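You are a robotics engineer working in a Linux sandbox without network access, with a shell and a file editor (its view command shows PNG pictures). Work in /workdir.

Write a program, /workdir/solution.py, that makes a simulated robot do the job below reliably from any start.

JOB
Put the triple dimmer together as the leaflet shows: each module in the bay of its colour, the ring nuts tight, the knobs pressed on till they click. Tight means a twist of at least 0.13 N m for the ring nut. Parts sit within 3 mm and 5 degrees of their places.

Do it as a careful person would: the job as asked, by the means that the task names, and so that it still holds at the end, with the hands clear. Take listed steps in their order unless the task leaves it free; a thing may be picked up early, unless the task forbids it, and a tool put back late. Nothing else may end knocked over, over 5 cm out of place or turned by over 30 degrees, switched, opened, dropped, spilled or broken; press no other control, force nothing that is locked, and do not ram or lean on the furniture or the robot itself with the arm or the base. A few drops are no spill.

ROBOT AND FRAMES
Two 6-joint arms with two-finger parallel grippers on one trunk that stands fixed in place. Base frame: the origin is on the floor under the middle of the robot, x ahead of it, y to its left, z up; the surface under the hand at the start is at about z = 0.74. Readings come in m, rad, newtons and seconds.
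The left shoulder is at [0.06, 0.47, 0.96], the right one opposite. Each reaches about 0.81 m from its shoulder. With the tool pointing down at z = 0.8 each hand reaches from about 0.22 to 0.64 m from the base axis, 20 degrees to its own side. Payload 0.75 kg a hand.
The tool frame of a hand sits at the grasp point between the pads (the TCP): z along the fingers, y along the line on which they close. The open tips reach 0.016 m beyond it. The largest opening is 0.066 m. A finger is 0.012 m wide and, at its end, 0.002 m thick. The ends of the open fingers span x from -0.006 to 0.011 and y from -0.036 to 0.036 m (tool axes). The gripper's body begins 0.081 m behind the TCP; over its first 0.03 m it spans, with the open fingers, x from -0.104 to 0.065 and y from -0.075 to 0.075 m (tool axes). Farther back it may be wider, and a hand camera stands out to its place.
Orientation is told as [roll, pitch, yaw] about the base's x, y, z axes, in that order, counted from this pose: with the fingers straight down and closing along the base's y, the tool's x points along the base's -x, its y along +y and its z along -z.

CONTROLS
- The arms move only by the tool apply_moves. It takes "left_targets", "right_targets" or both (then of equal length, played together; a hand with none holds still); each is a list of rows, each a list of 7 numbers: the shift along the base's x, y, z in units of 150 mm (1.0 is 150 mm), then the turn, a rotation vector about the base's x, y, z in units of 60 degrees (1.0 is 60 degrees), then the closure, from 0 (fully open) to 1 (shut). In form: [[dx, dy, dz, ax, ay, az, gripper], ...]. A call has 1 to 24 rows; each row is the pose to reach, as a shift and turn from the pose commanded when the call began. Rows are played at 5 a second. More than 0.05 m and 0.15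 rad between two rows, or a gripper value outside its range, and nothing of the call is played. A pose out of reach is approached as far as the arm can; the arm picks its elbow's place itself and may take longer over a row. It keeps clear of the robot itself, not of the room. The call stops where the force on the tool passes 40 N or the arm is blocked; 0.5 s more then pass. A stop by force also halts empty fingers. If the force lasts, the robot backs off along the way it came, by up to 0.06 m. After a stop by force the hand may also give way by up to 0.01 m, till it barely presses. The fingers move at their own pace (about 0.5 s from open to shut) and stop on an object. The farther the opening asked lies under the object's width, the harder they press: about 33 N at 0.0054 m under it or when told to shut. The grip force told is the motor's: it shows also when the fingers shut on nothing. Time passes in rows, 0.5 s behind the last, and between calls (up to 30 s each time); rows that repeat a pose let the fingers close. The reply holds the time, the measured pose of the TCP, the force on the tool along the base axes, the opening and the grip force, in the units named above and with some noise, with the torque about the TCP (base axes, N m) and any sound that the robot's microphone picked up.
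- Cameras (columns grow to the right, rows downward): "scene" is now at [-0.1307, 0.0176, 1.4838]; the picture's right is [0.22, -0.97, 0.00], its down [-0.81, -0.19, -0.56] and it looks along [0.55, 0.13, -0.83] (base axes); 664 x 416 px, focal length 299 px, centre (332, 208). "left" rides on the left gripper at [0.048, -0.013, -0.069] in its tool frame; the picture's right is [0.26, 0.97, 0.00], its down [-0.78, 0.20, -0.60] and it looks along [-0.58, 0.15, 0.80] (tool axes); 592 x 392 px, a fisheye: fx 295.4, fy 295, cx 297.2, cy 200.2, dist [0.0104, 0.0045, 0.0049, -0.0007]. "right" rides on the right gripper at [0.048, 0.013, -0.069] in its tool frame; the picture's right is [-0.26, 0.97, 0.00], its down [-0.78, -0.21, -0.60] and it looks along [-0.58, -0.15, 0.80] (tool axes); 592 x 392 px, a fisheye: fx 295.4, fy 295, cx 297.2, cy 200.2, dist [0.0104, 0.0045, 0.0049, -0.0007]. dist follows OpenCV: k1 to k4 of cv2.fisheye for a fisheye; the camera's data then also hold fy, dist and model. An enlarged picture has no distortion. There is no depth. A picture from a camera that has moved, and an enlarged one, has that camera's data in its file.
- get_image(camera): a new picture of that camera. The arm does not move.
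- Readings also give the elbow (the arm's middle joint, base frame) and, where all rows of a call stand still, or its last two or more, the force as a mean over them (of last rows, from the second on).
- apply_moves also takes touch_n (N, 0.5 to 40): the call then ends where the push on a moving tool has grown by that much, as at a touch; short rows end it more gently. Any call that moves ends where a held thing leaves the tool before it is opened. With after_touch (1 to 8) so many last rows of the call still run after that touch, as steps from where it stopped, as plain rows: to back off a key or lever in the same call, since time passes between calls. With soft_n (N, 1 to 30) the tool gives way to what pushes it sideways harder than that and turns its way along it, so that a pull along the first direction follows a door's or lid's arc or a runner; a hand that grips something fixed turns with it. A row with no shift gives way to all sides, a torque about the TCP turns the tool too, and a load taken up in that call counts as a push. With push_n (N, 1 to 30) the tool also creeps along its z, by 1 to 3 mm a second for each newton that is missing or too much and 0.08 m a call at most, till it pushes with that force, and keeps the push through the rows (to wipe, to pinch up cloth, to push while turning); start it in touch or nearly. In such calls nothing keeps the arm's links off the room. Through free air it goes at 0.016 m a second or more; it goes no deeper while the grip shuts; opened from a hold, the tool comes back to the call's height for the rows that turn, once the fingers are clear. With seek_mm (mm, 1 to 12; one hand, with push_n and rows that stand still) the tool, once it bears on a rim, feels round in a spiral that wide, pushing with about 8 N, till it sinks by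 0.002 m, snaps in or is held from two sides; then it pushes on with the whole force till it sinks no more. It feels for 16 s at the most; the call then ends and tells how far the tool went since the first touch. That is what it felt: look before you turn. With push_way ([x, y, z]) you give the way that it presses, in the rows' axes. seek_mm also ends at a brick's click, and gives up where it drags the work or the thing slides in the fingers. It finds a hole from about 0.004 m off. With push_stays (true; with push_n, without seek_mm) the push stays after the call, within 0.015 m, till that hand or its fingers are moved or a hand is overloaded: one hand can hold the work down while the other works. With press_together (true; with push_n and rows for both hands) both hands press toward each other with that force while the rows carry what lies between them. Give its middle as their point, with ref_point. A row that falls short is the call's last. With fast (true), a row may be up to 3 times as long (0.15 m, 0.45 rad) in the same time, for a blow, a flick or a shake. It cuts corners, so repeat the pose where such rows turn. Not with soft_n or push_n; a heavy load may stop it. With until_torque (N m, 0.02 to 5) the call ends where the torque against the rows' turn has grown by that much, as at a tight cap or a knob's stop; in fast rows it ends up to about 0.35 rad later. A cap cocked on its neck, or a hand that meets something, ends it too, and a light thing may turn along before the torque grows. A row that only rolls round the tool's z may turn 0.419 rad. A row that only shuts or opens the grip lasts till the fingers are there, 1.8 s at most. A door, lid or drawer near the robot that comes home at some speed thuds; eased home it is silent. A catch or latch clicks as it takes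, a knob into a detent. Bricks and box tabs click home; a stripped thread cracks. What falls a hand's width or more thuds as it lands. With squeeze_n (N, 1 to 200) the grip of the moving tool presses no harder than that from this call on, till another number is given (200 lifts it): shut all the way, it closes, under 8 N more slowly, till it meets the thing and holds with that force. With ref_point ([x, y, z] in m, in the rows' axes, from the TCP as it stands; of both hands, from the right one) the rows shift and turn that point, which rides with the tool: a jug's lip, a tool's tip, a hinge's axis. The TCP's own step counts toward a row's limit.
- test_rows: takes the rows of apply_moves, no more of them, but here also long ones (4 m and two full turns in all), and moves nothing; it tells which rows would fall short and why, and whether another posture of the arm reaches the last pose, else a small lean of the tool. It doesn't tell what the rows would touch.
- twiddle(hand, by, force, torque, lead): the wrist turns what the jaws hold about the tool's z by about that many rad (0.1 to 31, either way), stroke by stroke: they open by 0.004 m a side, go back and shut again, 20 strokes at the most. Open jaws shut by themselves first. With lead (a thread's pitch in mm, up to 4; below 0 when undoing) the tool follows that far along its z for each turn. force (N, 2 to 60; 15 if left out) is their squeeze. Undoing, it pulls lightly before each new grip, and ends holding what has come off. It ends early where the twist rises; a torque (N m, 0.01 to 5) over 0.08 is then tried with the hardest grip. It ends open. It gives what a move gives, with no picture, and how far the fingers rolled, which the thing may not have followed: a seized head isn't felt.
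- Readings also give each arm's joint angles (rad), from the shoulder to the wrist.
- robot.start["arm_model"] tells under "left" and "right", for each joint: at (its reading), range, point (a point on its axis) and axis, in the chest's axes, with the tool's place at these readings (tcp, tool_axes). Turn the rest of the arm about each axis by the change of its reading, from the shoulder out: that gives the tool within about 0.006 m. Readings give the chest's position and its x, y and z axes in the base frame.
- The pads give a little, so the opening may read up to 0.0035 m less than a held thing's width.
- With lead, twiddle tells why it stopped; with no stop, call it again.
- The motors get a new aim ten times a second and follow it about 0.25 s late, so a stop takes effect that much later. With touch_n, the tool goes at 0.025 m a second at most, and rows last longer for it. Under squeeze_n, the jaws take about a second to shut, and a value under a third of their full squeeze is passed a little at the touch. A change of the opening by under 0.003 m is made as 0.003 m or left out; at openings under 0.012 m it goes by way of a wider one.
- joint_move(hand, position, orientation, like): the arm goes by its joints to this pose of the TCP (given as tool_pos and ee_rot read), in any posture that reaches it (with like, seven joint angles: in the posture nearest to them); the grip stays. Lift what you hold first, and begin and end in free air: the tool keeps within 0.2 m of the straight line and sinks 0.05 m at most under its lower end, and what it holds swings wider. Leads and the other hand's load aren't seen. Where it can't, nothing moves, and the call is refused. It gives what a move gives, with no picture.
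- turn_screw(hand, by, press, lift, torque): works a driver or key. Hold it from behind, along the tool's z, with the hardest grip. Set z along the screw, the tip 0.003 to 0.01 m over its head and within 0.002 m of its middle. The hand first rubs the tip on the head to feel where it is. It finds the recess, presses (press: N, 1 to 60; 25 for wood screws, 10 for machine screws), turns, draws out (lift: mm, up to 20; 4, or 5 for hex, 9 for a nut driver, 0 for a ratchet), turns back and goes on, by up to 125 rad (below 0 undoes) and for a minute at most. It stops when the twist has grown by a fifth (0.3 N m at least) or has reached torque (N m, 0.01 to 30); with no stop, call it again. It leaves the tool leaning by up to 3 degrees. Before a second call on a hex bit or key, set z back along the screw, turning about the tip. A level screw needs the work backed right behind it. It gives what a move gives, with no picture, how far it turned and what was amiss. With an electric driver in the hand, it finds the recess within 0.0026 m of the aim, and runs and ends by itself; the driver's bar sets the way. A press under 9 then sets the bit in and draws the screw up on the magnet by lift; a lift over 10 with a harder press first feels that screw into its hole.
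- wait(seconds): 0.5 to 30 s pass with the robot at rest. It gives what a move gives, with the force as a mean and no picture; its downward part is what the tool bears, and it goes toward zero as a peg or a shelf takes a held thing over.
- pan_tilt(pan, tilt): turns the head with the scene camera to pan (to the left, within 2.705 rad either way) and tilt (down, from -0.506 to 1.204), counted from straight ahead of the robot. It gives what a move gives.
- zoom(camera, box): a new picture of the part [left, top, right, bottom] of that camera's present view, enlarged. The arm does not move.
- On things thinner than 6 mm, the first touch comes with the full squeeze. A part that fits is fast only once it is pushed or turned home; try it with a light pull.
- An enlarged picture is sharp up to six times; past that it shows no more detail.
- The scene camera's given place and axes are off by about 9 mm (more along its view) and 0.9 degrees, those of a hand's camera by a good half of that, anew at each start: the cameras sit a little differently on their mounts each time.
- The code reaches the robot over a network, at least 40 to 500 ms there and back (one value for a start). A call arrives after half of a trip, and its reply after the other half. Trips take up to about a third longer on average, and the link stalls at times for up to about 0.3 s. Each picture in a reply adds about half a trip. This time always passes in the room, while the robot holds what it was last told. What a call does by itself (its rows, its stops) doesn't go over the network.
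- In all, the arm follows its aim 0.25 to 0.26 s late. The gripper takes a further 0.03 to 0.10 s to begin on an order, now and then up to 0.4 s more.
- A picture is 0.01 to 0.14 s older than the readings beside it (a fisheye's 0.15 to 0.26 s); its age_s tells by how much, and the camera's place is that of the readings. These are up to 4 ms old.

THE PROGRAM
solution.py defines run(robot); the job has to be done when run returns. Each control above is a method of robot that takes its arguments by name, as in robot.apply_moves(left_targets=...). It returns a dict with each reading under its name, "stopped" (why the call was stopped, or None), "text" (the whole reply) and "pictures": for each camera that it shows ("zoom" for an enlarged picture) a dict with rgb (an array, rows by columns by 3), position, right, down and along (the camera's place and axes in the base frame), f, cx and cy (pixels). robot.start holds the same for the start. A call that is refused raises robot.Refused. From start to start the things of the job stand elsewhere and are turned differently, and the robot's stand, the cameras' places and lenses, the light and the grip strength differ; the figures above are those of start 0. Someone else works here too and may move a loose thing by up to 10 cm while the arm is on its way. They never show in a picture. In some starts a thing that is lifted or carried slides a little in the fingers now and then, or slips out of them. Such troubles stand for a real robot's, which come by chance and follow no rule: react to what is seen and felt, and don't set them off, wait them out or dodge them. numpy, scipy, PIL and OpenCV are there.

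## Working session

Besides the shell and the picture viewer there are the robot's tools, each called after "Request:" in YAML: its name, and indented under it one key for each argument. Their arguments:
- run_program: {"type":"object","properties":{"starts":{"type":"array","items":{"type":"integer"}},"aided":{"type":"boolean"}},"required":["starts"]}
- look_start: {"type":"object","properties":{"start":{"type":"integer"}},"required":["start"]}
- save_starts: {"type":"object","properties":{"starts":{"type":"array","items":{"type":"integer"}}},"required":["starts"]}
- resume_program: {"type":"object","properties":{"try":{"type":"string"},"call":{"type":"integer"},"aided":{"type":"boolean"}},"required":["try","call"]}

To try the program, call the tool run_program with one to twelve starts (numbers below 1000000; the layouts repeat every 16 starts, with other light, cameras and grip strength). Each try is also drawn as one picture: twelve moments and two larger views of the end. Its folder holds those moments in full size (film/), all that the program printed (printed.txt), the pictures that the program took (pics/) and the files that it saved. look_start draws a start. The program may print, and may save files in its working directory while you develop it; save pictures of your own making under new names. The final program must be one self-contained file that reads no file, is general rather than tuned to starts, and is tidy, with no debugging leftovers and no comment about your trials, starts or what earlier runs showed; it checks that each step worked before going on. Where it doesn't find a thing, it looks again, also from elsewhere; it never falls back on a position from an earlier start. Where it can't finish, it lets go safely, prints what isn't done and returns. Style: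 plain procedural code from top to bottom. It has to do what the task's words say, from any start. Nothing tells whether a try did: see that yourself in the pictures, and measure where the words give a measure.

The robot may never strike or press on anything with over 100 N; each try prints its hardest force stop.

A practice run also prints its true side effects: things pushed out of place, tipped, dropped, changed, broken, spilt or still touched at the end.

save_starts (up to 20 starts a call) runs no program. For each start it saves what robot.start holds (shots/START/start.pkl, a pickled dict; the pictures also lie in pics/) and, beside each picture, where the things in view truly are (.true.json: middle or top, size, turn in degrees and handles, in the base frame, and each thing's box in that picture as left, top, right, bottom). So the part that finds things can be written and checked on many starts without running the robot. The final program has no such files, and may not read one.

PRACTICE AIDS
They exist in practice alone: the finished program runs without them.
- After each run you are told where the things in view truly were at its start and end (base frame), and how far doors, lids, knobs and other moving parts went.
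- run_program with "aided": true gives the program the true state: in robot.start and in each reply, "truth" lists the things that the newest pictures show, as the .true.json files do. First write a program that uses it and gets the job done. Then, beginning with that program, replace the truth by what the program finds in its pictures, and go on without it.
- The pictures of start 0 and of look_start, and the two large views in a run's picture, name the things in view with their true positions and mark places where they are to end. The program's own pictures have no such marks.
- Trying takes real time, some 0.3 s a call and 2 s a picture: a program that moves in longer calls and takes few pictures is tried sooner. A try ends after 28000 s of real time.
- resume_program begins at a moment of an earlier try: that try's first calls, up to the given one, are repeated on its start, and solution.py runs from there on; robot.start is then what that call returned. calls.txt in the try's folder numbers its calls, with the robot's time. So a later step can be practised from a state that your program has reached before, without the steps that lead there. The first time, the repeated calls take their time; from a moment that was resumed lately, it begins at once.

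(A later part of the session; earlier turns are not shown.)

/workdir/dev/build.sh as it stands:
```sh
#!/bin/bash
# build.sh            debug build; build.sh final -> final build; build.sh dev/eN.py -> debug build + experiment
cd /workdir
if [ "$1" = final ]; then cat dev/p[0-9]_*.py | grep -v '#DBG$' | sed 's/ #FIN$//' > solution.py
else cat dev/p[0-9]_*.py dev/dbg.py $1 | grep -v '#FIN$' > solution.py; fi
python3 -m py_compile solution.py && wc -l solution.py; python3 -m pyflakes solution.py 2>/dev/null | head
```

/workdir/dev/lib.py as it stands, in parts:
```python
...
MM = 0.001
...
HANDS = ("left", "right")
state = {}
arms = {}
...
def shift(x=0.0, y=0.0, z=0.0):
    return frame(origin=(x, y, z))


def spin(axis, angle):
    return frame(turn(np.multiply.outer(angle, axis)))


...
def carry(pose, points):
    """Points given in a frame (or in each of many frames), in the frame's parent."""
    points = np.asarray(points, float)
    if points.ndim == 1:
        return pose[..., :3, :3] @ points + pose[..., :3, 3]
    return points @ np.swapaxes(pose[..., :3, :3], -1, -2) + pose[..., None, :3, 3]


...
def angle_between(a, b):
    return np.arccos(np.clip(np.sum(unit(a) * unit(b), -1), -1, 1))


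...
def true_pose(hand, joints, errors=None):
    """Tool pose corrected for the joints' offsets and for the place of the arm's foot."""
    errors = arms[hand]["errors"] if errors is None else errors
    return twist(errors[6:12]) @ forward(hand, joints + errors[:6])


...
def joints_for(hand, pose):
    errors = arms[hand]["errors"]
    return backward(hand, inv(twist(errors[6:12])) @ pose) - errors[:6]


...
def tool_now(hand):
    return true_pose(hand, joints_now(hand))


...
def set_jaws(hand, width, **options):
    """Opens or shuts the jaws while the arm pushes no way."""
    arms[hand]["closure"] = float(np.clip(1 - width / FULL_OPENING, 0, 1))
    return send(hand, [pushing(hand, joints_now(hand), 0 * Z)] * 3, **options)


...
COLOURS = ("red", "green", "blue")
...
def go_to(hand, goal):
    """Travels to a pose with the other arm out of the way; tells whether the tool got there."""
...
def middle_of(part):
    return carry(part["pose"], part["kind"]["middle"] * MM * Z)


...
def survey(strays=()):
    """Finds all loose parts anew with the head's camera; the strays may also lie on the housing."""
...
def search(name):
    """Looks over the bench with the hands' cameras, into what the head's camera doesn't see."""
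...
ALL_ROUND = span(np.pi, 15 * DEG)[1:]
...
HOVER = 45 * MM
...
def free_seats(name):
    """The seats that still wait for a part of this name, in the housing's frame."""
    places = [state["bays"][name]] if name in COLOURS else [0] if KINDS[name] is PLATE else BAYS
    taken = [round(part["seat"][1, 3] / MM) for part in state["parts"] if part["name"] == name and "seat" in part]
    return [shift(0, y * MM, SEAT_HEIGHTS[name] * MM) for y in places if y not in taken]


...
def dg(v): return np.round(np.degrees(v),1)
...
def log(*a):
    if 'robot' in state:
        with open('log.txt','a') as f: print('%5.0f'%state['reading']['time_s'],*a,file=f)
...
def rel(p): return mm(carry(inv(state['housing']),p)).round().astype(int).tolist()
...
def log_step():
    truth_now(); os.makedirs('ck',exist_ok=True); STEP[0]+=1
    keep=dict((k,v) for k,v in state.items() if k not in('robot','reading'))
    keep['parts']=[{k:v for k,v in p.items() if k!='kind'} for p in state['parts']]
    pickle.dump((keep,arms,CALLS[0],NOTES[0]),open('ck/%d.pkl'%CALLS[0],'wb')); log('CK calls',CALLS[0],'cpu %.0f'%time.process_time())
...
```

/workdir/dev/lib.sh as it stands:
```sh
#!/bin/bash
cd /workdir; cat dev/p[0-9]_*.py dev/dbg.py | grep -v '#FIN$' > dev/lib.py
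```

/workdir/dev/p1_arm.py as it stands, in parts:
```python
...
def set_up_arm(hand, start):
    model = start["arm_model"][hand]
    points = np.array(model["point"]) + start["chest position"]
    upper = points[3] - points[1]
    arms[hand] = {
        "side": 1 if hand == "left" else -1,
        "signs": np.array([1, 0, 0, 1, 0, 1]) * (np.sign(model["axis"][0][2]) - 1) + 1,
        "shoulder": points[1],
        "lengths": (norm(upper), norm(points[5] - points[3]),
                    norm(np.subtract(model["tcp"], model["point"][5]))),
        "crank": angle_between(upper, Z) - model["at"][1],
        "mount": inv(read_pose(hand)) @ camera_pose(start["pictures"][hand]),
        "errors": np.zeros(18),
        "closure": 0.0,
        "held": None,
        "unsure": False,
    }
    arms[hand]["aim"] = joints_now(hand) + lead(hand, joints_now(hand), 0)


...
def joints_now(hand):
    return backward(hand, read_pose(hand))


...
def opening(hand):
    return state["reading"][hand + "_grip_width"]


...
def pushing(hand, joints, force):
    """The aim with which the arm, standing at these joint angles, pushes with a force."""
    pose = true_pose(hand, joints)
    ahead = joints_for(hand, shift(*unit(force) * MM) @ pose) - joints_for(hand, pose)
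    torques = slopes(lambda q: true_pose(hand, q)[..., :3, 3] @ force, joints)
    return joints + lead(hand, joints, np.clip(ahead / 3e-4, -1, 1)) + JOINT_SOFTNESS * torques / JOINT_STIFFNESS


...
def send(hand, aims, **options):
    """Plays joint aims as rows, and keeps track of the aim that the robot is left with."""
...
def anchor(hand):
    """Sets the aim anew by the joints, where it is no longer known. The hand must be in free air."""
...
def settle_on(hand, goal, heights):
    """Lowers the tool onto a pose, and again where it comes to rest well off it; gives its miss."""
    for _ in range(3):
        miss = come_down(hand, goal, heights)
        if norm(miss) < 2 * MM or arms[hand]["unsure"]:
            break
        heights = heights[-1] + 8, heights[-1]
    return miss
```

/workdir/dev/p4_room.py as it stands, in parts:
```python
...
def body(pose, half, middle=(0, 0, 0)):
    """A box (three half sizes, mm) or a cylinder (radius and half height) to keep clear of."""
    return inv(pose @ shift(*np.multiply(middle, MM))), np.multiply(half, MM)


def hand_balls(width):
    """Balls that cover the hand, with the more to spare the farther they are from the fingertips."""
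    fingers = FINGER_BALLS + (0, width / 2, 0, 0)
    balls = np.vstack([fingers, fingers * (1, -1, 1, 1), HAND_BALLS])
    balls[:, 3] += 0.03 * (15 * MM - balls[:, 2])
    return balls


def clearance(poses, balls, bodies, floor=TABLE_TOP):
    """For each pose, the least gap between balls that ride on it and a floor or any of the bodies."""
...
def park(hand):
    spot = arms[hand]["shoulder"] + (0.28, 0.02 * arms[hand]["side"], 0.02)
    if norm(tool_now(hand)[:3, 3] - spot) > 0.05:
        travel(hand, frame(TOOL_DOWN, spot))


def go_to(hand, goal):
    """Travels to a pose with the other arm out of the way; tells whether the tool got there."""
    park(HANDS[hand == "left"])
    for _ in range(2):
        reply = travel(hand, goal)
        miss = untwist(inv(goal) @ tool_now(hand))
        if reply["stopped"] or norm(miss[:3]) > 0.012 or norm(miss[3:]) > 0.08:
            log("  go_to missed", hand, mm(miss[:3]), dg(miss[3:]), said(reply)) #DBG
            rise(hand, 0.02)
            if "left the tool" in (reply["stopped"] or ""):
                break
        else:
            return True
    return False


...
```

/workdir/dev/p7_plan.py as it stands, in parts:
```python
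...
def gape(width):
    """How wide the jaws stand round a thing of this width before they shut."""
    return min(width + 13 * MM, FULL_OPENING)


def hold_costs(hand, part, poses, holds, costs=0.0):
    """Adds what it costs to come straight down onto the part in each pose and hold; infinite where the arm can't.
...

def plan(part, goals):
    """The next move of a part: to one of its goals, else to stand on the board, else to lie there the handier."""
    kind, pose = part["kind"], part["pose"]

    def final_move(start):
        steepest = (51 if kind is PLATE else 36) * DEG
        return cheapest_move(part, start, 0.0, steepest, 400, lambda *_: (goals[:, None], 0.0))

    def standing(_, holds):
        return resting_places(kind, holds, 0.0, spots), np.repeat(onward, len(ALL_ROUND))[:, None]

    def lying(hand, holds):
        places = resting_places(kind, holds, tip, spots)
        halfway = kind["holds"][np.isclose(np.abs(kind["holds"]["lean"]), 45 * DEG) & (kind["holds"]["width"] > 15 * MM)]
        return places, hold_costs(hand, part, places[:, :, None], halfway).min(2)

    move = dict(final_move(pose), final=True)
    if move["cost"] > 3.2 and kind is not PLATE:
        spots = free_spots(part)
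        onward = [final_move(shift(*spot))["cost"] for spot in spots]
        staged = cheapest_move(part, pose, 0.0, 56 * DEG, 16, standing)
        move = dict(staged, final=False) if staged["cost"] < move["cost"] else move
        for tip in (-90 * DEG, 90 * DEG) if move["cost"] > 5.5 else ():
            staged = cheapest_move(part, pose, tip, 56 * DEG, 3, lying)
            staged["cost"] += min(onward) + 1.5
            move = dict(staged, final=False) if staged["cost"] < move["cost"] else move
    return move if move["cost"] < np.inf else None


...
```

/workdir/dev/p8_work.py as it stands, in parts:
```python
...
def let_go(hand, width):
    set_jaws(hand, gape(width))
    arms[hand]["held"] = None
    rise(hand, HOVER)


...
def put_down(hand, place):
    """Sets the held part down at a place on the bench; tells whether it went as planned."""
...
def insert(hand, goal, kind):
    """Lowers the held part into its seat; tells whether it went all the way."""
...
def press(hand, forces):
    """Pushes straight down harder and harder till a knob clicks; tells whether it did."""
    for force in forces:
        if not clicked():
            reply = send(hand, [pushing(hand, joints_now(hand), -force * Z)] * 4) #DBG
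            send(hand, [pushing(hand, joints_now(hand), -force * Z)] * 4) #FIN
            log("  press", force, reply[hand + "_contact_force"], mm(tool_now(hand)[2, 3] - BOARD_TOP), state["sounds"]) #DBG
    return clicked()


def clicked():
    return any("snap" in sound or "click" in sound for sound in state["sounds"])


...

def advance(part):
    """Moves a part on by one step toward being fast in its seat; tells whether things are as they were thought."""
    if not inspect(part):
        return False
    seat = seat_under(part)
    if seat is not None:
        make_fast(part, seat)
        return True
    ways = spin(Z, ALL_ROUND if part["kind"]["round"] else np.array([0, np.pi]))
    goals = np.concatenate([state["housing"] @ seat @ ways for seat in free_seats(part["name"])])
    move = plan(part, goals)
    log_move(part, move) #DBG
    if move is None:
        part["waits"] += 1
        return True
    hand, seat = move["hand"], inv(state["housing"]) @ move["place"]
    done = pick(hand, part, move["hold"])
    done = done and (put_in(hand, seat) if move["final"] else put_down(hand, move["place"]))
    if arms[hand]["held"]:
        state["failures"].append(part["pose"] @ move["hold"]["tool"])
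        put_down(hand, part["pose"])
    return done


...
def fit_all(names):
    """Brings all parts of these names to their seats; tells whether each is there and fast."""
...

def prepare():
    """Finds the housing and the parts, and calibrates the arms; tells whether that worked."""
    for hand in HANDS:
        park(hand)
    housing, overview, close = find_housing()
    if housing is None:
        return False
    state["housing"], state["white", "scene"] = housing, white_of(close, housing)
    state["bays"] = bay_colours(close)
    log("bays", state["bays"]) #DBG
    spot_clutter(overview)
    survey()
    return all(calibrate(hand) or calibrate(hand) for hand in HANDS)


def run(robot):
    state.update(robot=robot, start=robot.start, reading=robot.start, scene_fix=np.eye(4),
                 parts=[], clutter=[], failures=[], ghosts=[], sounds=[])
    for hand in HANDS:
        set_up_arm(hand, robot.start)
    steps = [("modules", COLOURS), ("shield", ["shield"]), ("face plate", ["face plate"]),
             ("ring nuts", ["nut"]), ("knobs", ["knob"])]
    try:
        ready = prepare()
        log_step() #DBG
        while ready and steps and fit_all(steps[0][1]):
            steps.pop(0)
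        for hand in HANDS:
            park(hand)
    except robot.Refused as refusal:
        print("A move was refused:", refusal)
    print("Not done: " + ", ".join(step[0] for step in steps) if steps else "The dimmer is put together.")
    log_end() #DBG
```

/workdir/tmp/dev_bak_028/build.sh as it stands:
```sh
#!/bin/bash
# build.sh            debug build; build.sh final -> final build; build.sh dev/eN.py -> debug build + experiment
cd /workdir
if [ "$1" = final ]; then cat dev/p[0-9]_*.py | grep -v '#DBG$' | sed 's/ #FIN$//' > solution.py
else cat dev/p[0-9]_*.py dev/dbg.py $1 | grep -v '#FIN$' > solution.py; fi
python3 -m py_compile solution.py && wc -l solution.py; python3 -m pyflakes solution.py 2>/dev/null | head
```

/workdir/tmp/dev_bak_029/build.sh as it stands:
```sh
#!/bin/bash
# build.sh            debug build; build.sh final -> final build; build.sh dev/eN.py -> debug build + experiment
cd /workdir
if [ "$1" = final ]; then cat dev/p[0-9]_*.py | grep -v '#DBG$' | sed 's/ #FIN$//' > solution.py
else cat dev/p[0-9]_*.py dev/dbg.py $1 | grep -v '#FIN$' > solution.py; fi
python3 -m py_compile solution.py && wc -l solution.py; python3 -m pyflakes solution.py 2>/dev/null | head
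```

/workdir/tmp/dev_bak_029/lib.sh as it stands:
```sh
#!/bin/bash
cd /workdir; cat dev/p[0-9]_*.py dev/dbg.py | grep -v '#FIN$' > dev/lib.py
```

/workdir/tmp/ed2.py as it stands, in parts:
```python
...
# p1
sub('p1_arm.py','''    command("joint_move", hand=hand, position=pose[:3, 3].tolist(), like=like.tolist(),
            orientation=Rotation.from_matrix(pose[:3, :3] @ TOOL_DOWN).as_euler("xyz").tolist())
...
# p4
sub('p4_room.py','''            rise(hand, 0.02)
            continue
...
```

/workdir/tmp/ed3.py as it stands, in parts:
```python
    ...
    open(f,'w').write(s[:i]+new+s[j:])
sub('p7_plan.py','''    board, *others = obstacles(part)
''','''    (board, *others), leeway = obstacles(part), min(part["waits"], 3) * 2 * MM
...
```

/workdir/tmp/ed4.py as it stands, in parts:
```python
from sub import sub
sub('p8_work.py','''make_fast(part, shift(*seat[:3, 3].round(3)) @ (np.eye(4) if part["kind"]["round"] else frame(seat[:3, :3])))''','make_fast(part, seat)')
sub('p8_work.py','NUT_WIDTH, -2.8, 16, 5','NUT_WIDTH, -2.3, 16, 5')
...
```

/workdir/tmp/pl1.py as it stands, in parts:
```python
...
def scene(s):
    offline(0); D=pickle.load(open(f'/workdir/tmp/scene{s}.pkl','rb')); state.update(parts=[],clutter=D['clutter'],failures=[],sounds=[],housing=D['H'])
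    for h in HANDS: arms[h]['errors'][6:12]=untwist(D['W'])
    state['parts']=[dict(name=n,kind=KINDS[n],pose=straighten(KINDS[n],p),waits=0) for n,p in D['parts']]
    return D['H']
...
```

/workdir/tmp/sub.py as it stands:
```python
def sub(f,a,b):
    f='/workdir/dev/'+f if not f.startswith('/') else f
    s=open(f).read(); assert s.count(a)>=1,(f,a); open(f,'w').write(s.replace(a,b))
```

```bash
cd /workdir && cat tmp/sub.py && python3 - <<'E'
import sys; sys.path.insert(0,'/workdir/tmp')
from sub import sub
sub('p1_arm.py','heights = heights[-1] + 8, heights[-1]','heights = heights[-1] + 16, heights[-1]')
sub('p1_arm.py','''        "unsure": False,
''','''        "unsure": True,
''')
sub('p4_room.py','''    park(HANDS[hand == "left"])
    for _ in range(2):
''','''    other = HANDS[hand == "left"]
    park(other)
    arms[other]["unsure"] = True
    if arms[hand]["unsure"]:
        anchor(hand)
    for _ in range(2):
''')
sub('p7_plan.py','''def plan(part, goals):
    """The next move of a part: to one of its goals, else to stand on the board, else to lie there the handier."""''',
'''def hemmed_in(part):
    """Tells whether the finished dimmer would shut all the ways that the hands now have to a part."""
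    holds = part["kind"]["holds"]
    holds = holds[np.min([hold_costs(hand, part, part["pose"], holds) for hand in HANDS], 0) < np.inf]
    dimmer = [body(state["housing"], (29, 84, 35)), body(state["housing"], (15, 65, 61))]
    balls = hand_balls(gape(holds["width"].max(initial=0)))
    return len(holds) > 0 and clearance(part["pose"] @ holds["tool"], balls, dimmer, 0).max() < 4 * MM


def plan(part, goals, aside):
    """The next move of a part: to one of its goals (unless it is to be set aside), else to stand on the board,
    else to lie there the handier."""''')
sub('p7_plan.py','''    move = dict(final_move(pose), final=True)
''','''    move = {"cost": np.inf} if aside else dict(final_move(pose), final=True)
''')
sub('p8_work.py','''def advance(part):
    """Moves a part on by one step toward being fast in its seat; tells whether things are as they were thought."""''',
'''def advance(part, aside=False):
    """Moves a part on by one step toward being fast in its seat, or only aside; tells whether things are as they
    were thought."""''')
sub('p8_work.py','move = plan(part, goals)','move = plan(part, goals, aside)')
sub('p8_work.py','''state["sounds"]) #DBG
    return clicked()
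''','''state["sounds"]) #DBG
    send(hand, np.linspace(arms[hand]["aim"], pushing(hand, joints_now(hand), 0 * Z), 6)[1:])
    log("  eased", state["reading"][hand + "_contact_force"]) #DBG
    return clicked()
''')
sub('p8_work.py','''def prepare():''','''def make_room():
    """While the housing is empty, sets aside the nuts and knobs that could not be got at later."""
    for name in filter(missing, ("nut", "knob")):
        search(name)
    for _ in range(5):
        hemmed = [part for part in state["parts"] if part["kind"]["round"] and not part["waits"] and hemmed_in(part)]
        if not hemmed:
            break
        if not advance(hemmed[0], aside=True):
            survey()


def prepare():''')
sub('p8_work.py','''def run(robot):''','''def give_up():
    """Sets down what a hand still carries, and lets go of anything else."""
    for hand in HANDS:
        if arms[hand]["held"]:
            put_down(hand, arms[hand]["held"]["pose"])
        else:
            let_go(hand, opening(hand))


def run(robot):''')
sub('p8_work.py','''        ready = prepare()
        log_step() #DBG
        while ready and steps and fit_all(steps[0][1]):
            steps.pop(0)
        for hand in HANDS:
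            park(hand)
    except robot.Refused as refusal:
        print("A move was refused:", refusal)
''','''        if prepare():
            log_step() #DBG
            make_room()
            while steps and fit_all(steps[0][1]):
                steps.pop(0)
    except robot.Refused as refusal:
        print("A move was refused:", refusal)
        give_up()
    for hand in HANDS:
        park(hand)
''')
E
cat dev/p5*.py; cat tmp/pl1.py
```

```text
def sub(f,a,b):
    f='/workdir/dev/'+f if not f.startswith('/') else f
    s=open(f).read(); assert s.count(a)>=1,(f,a); open(f,'w').write(s.replace(a,b))
# ---------------------------------------------------------------- the bench and the arms' calibration

BOARD = shape([outline(rectangle(*BOARD_HALF, 0, BOARD_MIDDLE), 10),
               outline(rectangle(*BOARD_HALF, -12, BOARD_MIDDLE), 10, 0.5), HOUSING["edges"][::2]],
              [block(*BOARD_HALF, -12, 0, BOARD_MIDDLE), *HOUSING["solids"]])
ON_LEVEL = [0.02, 0.02, 1e-5, 1e-5, 1e-5, 0.1]
ERROR_SPREAD = np.r_[[0.015] * 3, [0.05] * 3, 0.025, 0.025, 0.005, 0.003, 0.003, 0.03, [0.006] * 3, [0.01] * 3]


def scene_overview():
    picture = take_picture("scene")
    state["scene_pose"] = picture["pose"]
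    return picture


def find_housing():
    """The housing's pose, which from here on anchors the frame for the cameras and the arms."""
    for pan in (None, 0.0, 0.4, -0.4):
        if pan is not None:
            command("pan_tilt", pan=pan, tilt=0.95)
        overview = scene_overview()
        poses = [shift(0.47, 0, BOARD_TOP) @ spin(Z, yaw) for yaw in span(30 * DEG, 5 * DEG)]
        for guess in sweep([overview], HOUSING, poses, level_shifts(0.2, 0.28, 0.003), 0.003, 2):
            close = take_close_up("scene", guess[:3, 3], 0.085)
            poses = [guess @ spin(Z, yaw) for yaw in span(6 * DEG, 1.5 * DEG)]
            poses = sweep([close], HOUSING, poses, level_shifts(0.012, 0.012, 0.001), 0.0012, 3)
            fit = best_fit([close], HOUSING, poses, [0.02, 0.02, 0.01, 0.015, 0.015, 0.1])
            if fit["quality"] > 0.65:
                seen = refine([overview, close], BOARD, fit["pose"], [0.01] * 3 + [0.015] * 3, (3, 2, 2, 1.5))["pose"]
                ray = seen[:3, 3] - close["pose"][:3, 3]
                housing = shift(*seen[:3, 3] + ray * (BOARD_TOP - seen[2, 3]) / ray[2]) @ spin(Z, heading(seen[:3, 0]))
                state["scene_fix"] = housing @ inv(seen) @ state["scene_fix"]
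                state["scene_pose"] = locate_camera(overview)["pose"]
                return housing, overview, locate_camera(close)
    return None, None, None


def calibration_views(hand, count):
    """Joint angles from which the hand's camera sees the housing, as unlike each other as may be."""
    target = carry(state["housing"], (0, 0, 0.02))
    angles = grid(span(np.pi, 20 * DEG), span(40 * DEG, 20 * DEG), span(25 * DEG, 25 * DEG), (0.19, 0.26))
    tools = attitude(*angles[:, :3].T)
    eyes = tools @ arms[hand]["mount"]
    sight = carry(eyes, unit(np.array([0, -0.3, 1]))) - eyes[:, :3, 3]
    tools[:, :3, 3] = target - angles[:, 3:] * sight - eyes[:, :3, 3]
    joints = joints_for(hand, tools)
    good = (joint_margin(joints) > 0.05) & (sight[:, 2] < -0.6) & (tools[:, 2, 3] > TRAVEL_FLOOR + 0.035)
    joints = joints[good][clearance(tools[good], hand_balls(FULL_OPENING), obstacles()) > 0.035]
    weights = np.array([2, 1, 1, 1, 1, 0.4])
    chosen = [joints[norm((joints - joints_now(hand)) * weights, axis=1).argmin()]]
    while len(chosen) < count:
        chosen.append(joints[norm((joints[:, None] - chosen) * weights, axis=2).min(1).argmax()])
    order = [chosen.pop(0)]
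    while chosen:
        order.append(chosen.pop(np.abs(chosen - order[-1]).max(1).argmin()))
    return order


def solve_errors(hand, sightings):
    """Joint offsets, the arm's foot and the camera's seat that best explain the sightings."""
    joints, seen, sureness = map(np.array, zip(*sightings))
    noise = inv(sureness + np.eye(6)) + np.diag([2e-4] * 3 + [1e-3] * 3) ** 2
    whiten = np.swapaxes(np.linalg.cholesky(inv(noise)), 1, 2)

    def misfit(errors):
        gaps = inv(true_pose(hand, joints, errors) @ eye_mount(hand, errors) @ seen) @ state["housing"]
        gaps = np.c_[gaps[:, :3, 3], turn_vector(gaps[:, :3, :3])]
        return np.r_[errors / ERROR_SPREAD, (whiten @ gaps[..., None]).ravel()]

    result = least_squares(misfit, arms[hand]["errors"], loss="soft_l1", x_scale=ERROR_SPREAD)
    arms[hand]["errors"] = result.x
    return norm(result.fun[len(ERROR_SPREAD):].reshape(-1, 6), axis=1)


def calibrate(hand):
    """Learns where this arm's tool and camera truly are, from looks at the empty housing."""
    housing, sightings, whites = state["housing"], [], []
    for joints in calibration_views(hand, 10):
        go_to(hand, true_pose(hand, joints))
        doubt = (0.2, 0.14, 0.1, 0.06)[min(len(sightings), 3)]
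        picture = take_close_up(hand, carry(housing, (0, 0, 0.02)), 0.09 + 0.2 * doubt)
        ray = housing[:3, 3] - picture["pose"][:3, 3]
        poses = [shift(*ray * share) @ housing @ spin(Z, yaw)
                 for share in span(doubt / 2, 0.03) for yaw in span(doubt / 2, 0.035)]
        guesses = sweep([picture], HOUSING, poses, view_shifts(picture, doubt * norm(ray), 0.0015), 0.0015, 4)
        fit = best_fit([picture], HOUSING, guesses, [0.03] * 3 + [0.1] * 3, reaches=(8, 6, 4, 3, 2, 2, 1.5))
        note("calibration", picture, HOUSING, fit) #DBG
        if fit["quality"] > 0.7:
            whites.append(white_of(picture, fit["pose"]))
            sightings.append((picture["joints"], inv(picture["pose"]) @ fit["pose"], fit["sureness"]))
            misfits = solve_errors(hand, sightings)
    if len(sightings) < 5:
        return False
    state["white", hand] = np.median(whites, 0)
    log("calibrated", hand, len(sightings), np.round(misfits, 1)) #DBG
    solve_errors(hand, [sighting for sighting, misfit in zip(sightings, misfits) if misfit < 3 * np.median(misfits)])
    return True


import sys; sys.path.insert(0,'/workdir/dev')
from lib import *
def scene(s):
    offline(0); D=pickle.load(open(f'/workdir/tmp/scene{s}.pkl','rb')); state.update(parts=[],clutter=D['clutter'],failures=[],sounds=[],housing=D['H'])
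    for h in HANDS: arms[h]['errors'][6:12]=untwist(D['W'])
    state['parts']=[dict(name=n,kind=KINDS[n],pose=straighten(KINDS[n],p),waits=0) for n,p in D['parts']]
    return D['H']
if __name__=='__main__':
  for s in [int(a) for a in sys.argv[1:]]:
    H=scene(s); print('---',s)
    seats={'green':[(-50,3)],'red':[(0,3)],'blue':[(50,3)],'shield':[(0,29)],'face plate':[(0,32)],'nut':[(y,40) for y in BAYS],'knob':[(y,37) for y in BAYS]}
    for name,ss in seats.items():
        for part,(y,z) in zip(sorted([p for p in state['parts'] if p['name']==name],key=lambda p:p['pose'][1,3]),ss):
            k=part['kind']; seat=shift(0,y*MM,z*MM); at=mm(carry(inv(H),middle_of(part))).round()
            goals=H@seat@spin(Z,ALL_ROUND if k['round'] else np.array([0,np.pi])); out=''; t0=time.time(); tilt=dg(angle_between(part['pose'][:3,2],Z))
            for i in range(7):
                m=plan(part,goals)
                if not m:
                    out+=' NONE'; part['waits']+=1; continue
                g=m['hold']; out+=' | %s w%d %d>%d c%.1f'%(m['hand'][0],g['width']/MM,round(dg(angle_between((part['pose']@g['tool'])[:3,2],-Z))),round(dg(angle_between((m['place']@g['tool'])[:3,2],-Z))),m['cost'])
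                if m['final']: break
                part['pose']=straighten(k,m['place']); out+=' @%s'%mm(carry(inv(H),middle_of(part)))[:2].round()
            part['pose']=H@seat; part['seat']=seat
            if tilt>5 or 'NO' in out or '@' in out or m['cost']>2.5: print(' ',name,at,tilt,out,'%.1fs'%(time.time()-t0))
  import resource; print('rss',resource.getrusage(0).ru_maxrss/1e3)
```

```bash
cd /workdir && dev/lib.sh && sed -i 's/m=plan(part,goals)/m=plan(part,goals,False)/' tmp/pl1.py && cat > tmp/pl9.py <<'E'
import sys; sys.path.insert(0,'/workdir/tmp')
from pl1 import *
import glob
for s in range(16):
    if not os.path.exists(f'/workdir/tmp/scene{s}.pkl'): continue
    H=scene(s); t0=time.time(); out=[]
    for part in state['parts']:
        if part['kind']['round'] and hemmed_in(part):
            goals=np.concatenate([H@seat@spin(Z,ALL_ROUND) for seat in free_seats(part['name'])]); m=plan(part,goals,True)
            out.append((part['name'],rel(middle_of(part)),m and (m['hand'],round(m['cost'],1),rel(m['place'][:3,3]),dg(m['hold']['lean']),dg(angle_between(m['place'][:3,2],Z)))))
    print(s,out,'%.1fs'%(time.time()-t0))
E
python3 tmp/pl9.py
cat > dev/e_fault.py <<'E'


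# start -> (names that are fitted, drops: name -> list of (stage, share of the way))
PLATES = [*COLOURS, "shield", "face plate"]
TESTS = {
    64: (PLATES, {"shield": [("way", 0.15)], "face plate": [("way", 0.9)]}),
    65: (PLATES, {"red": [("way", 1.0)], "shield": [("way", 0.5)], "face plate": [("way", 1.0)]}),
    67: (PLATES, {"blue": [("way", 0.93)], "shield": [("way", 0.8)], "face plate": [("way", 0.15)]}),
    68: (PLATES, {"shield": [("way", 0.92)], "face plate": [("way", 0.5)]}),
    70: (PLATES, {"green": [("way", 0.85)], "shield": [("way", 1.0)], "face plate": [("way", 0.7)]}),
    71: (PLATES, {"shield": [("way", 0.0)], "face plate": [("way", 0.8)]}),
    72: (PLATES, {"shield": [("way", 0.65)], "face plate": [("way", 0.3)]}),
    66: (PLATES + ["knob"], {"knob": [("way", 1.0)]}),
    73: (PLATES + ["knob"], {"knob": [("way", 0.9)]}),
    75: (PLATES + ["nut"], {"nut": [("way", 1.0)]}),
    77: (PLATES + ["nut"], {"nut": [("way", 0.9)]}),
    78: (PLATES + ["knob"], {"knob": [("way", 0.96)]}),
}
START = int(os.getcwd().rsplit("start", 1)[-1]) if "start" in os.getcwd() else None
_fit_all, _bring_over, _tighten = fit_all, bring_over, tighten


def fit_all(names):
    if names[0] not in TESTS[START][0]:
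        return True
    return _fit_all(names)


def tighten(nut, seat):
    log("TIGHTEN SKIPPED")
    return True


def bring_over(hand, place):
    part = arms[hand]["held"]
    drops = TESTS[START][1].get(part["name"])
    if drops and norm(carry(inv(state["housing"]), place[:3, 3])[:2] * (1, 0.3)) < 0.03:
        share = drops.pop(0)[1]
        start, goal = tool_now(hand), shift(z=HOVER) @ place @ inv(part["in_hand"])
        pose = true_pose(hand, joints_now(hand) + share * (joints_for(hand, goal) - joints_now(hand)))
        if 0.1 < share < 1:
            pose[2, 3] = max(pose[2, 3], goal[2, 3] + 0.005)
        if share:
            go_to(hand, pose)
        log("INJECT drop", part["name"], share, rel((tool_now(hand) @ part["in_hand"])[:3, 3]))
        set_jaws(hand, gape(part["width"]))
        set_jaws(hand, 0)
    return _bring_over(hand, place)
E
dev/build.sh dev/e_fault.py
```

```text
0 [] 0.4s
1 [] 0.5s
2 [('nut', [63, -42, 4], ('right', np.float64(2.9), [-100, 40, 0], np.float64(-25.0), np.float64(0.0)))] 4.6s
3 [] 0.3s
4 [] 0.5s
5 [] 0.3s
6 [] 0.3s
8 [] 0.4s
9 [('knob', [61, 41, 12], ('left', np.float64(2.1), [-100, -20, 0], np.float64(-20.0), np.float64(0.0)))] 6.7s
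10 [] 0.4s
11 [] 0.4s
12 [] 0.4s
1863 solution.py
```

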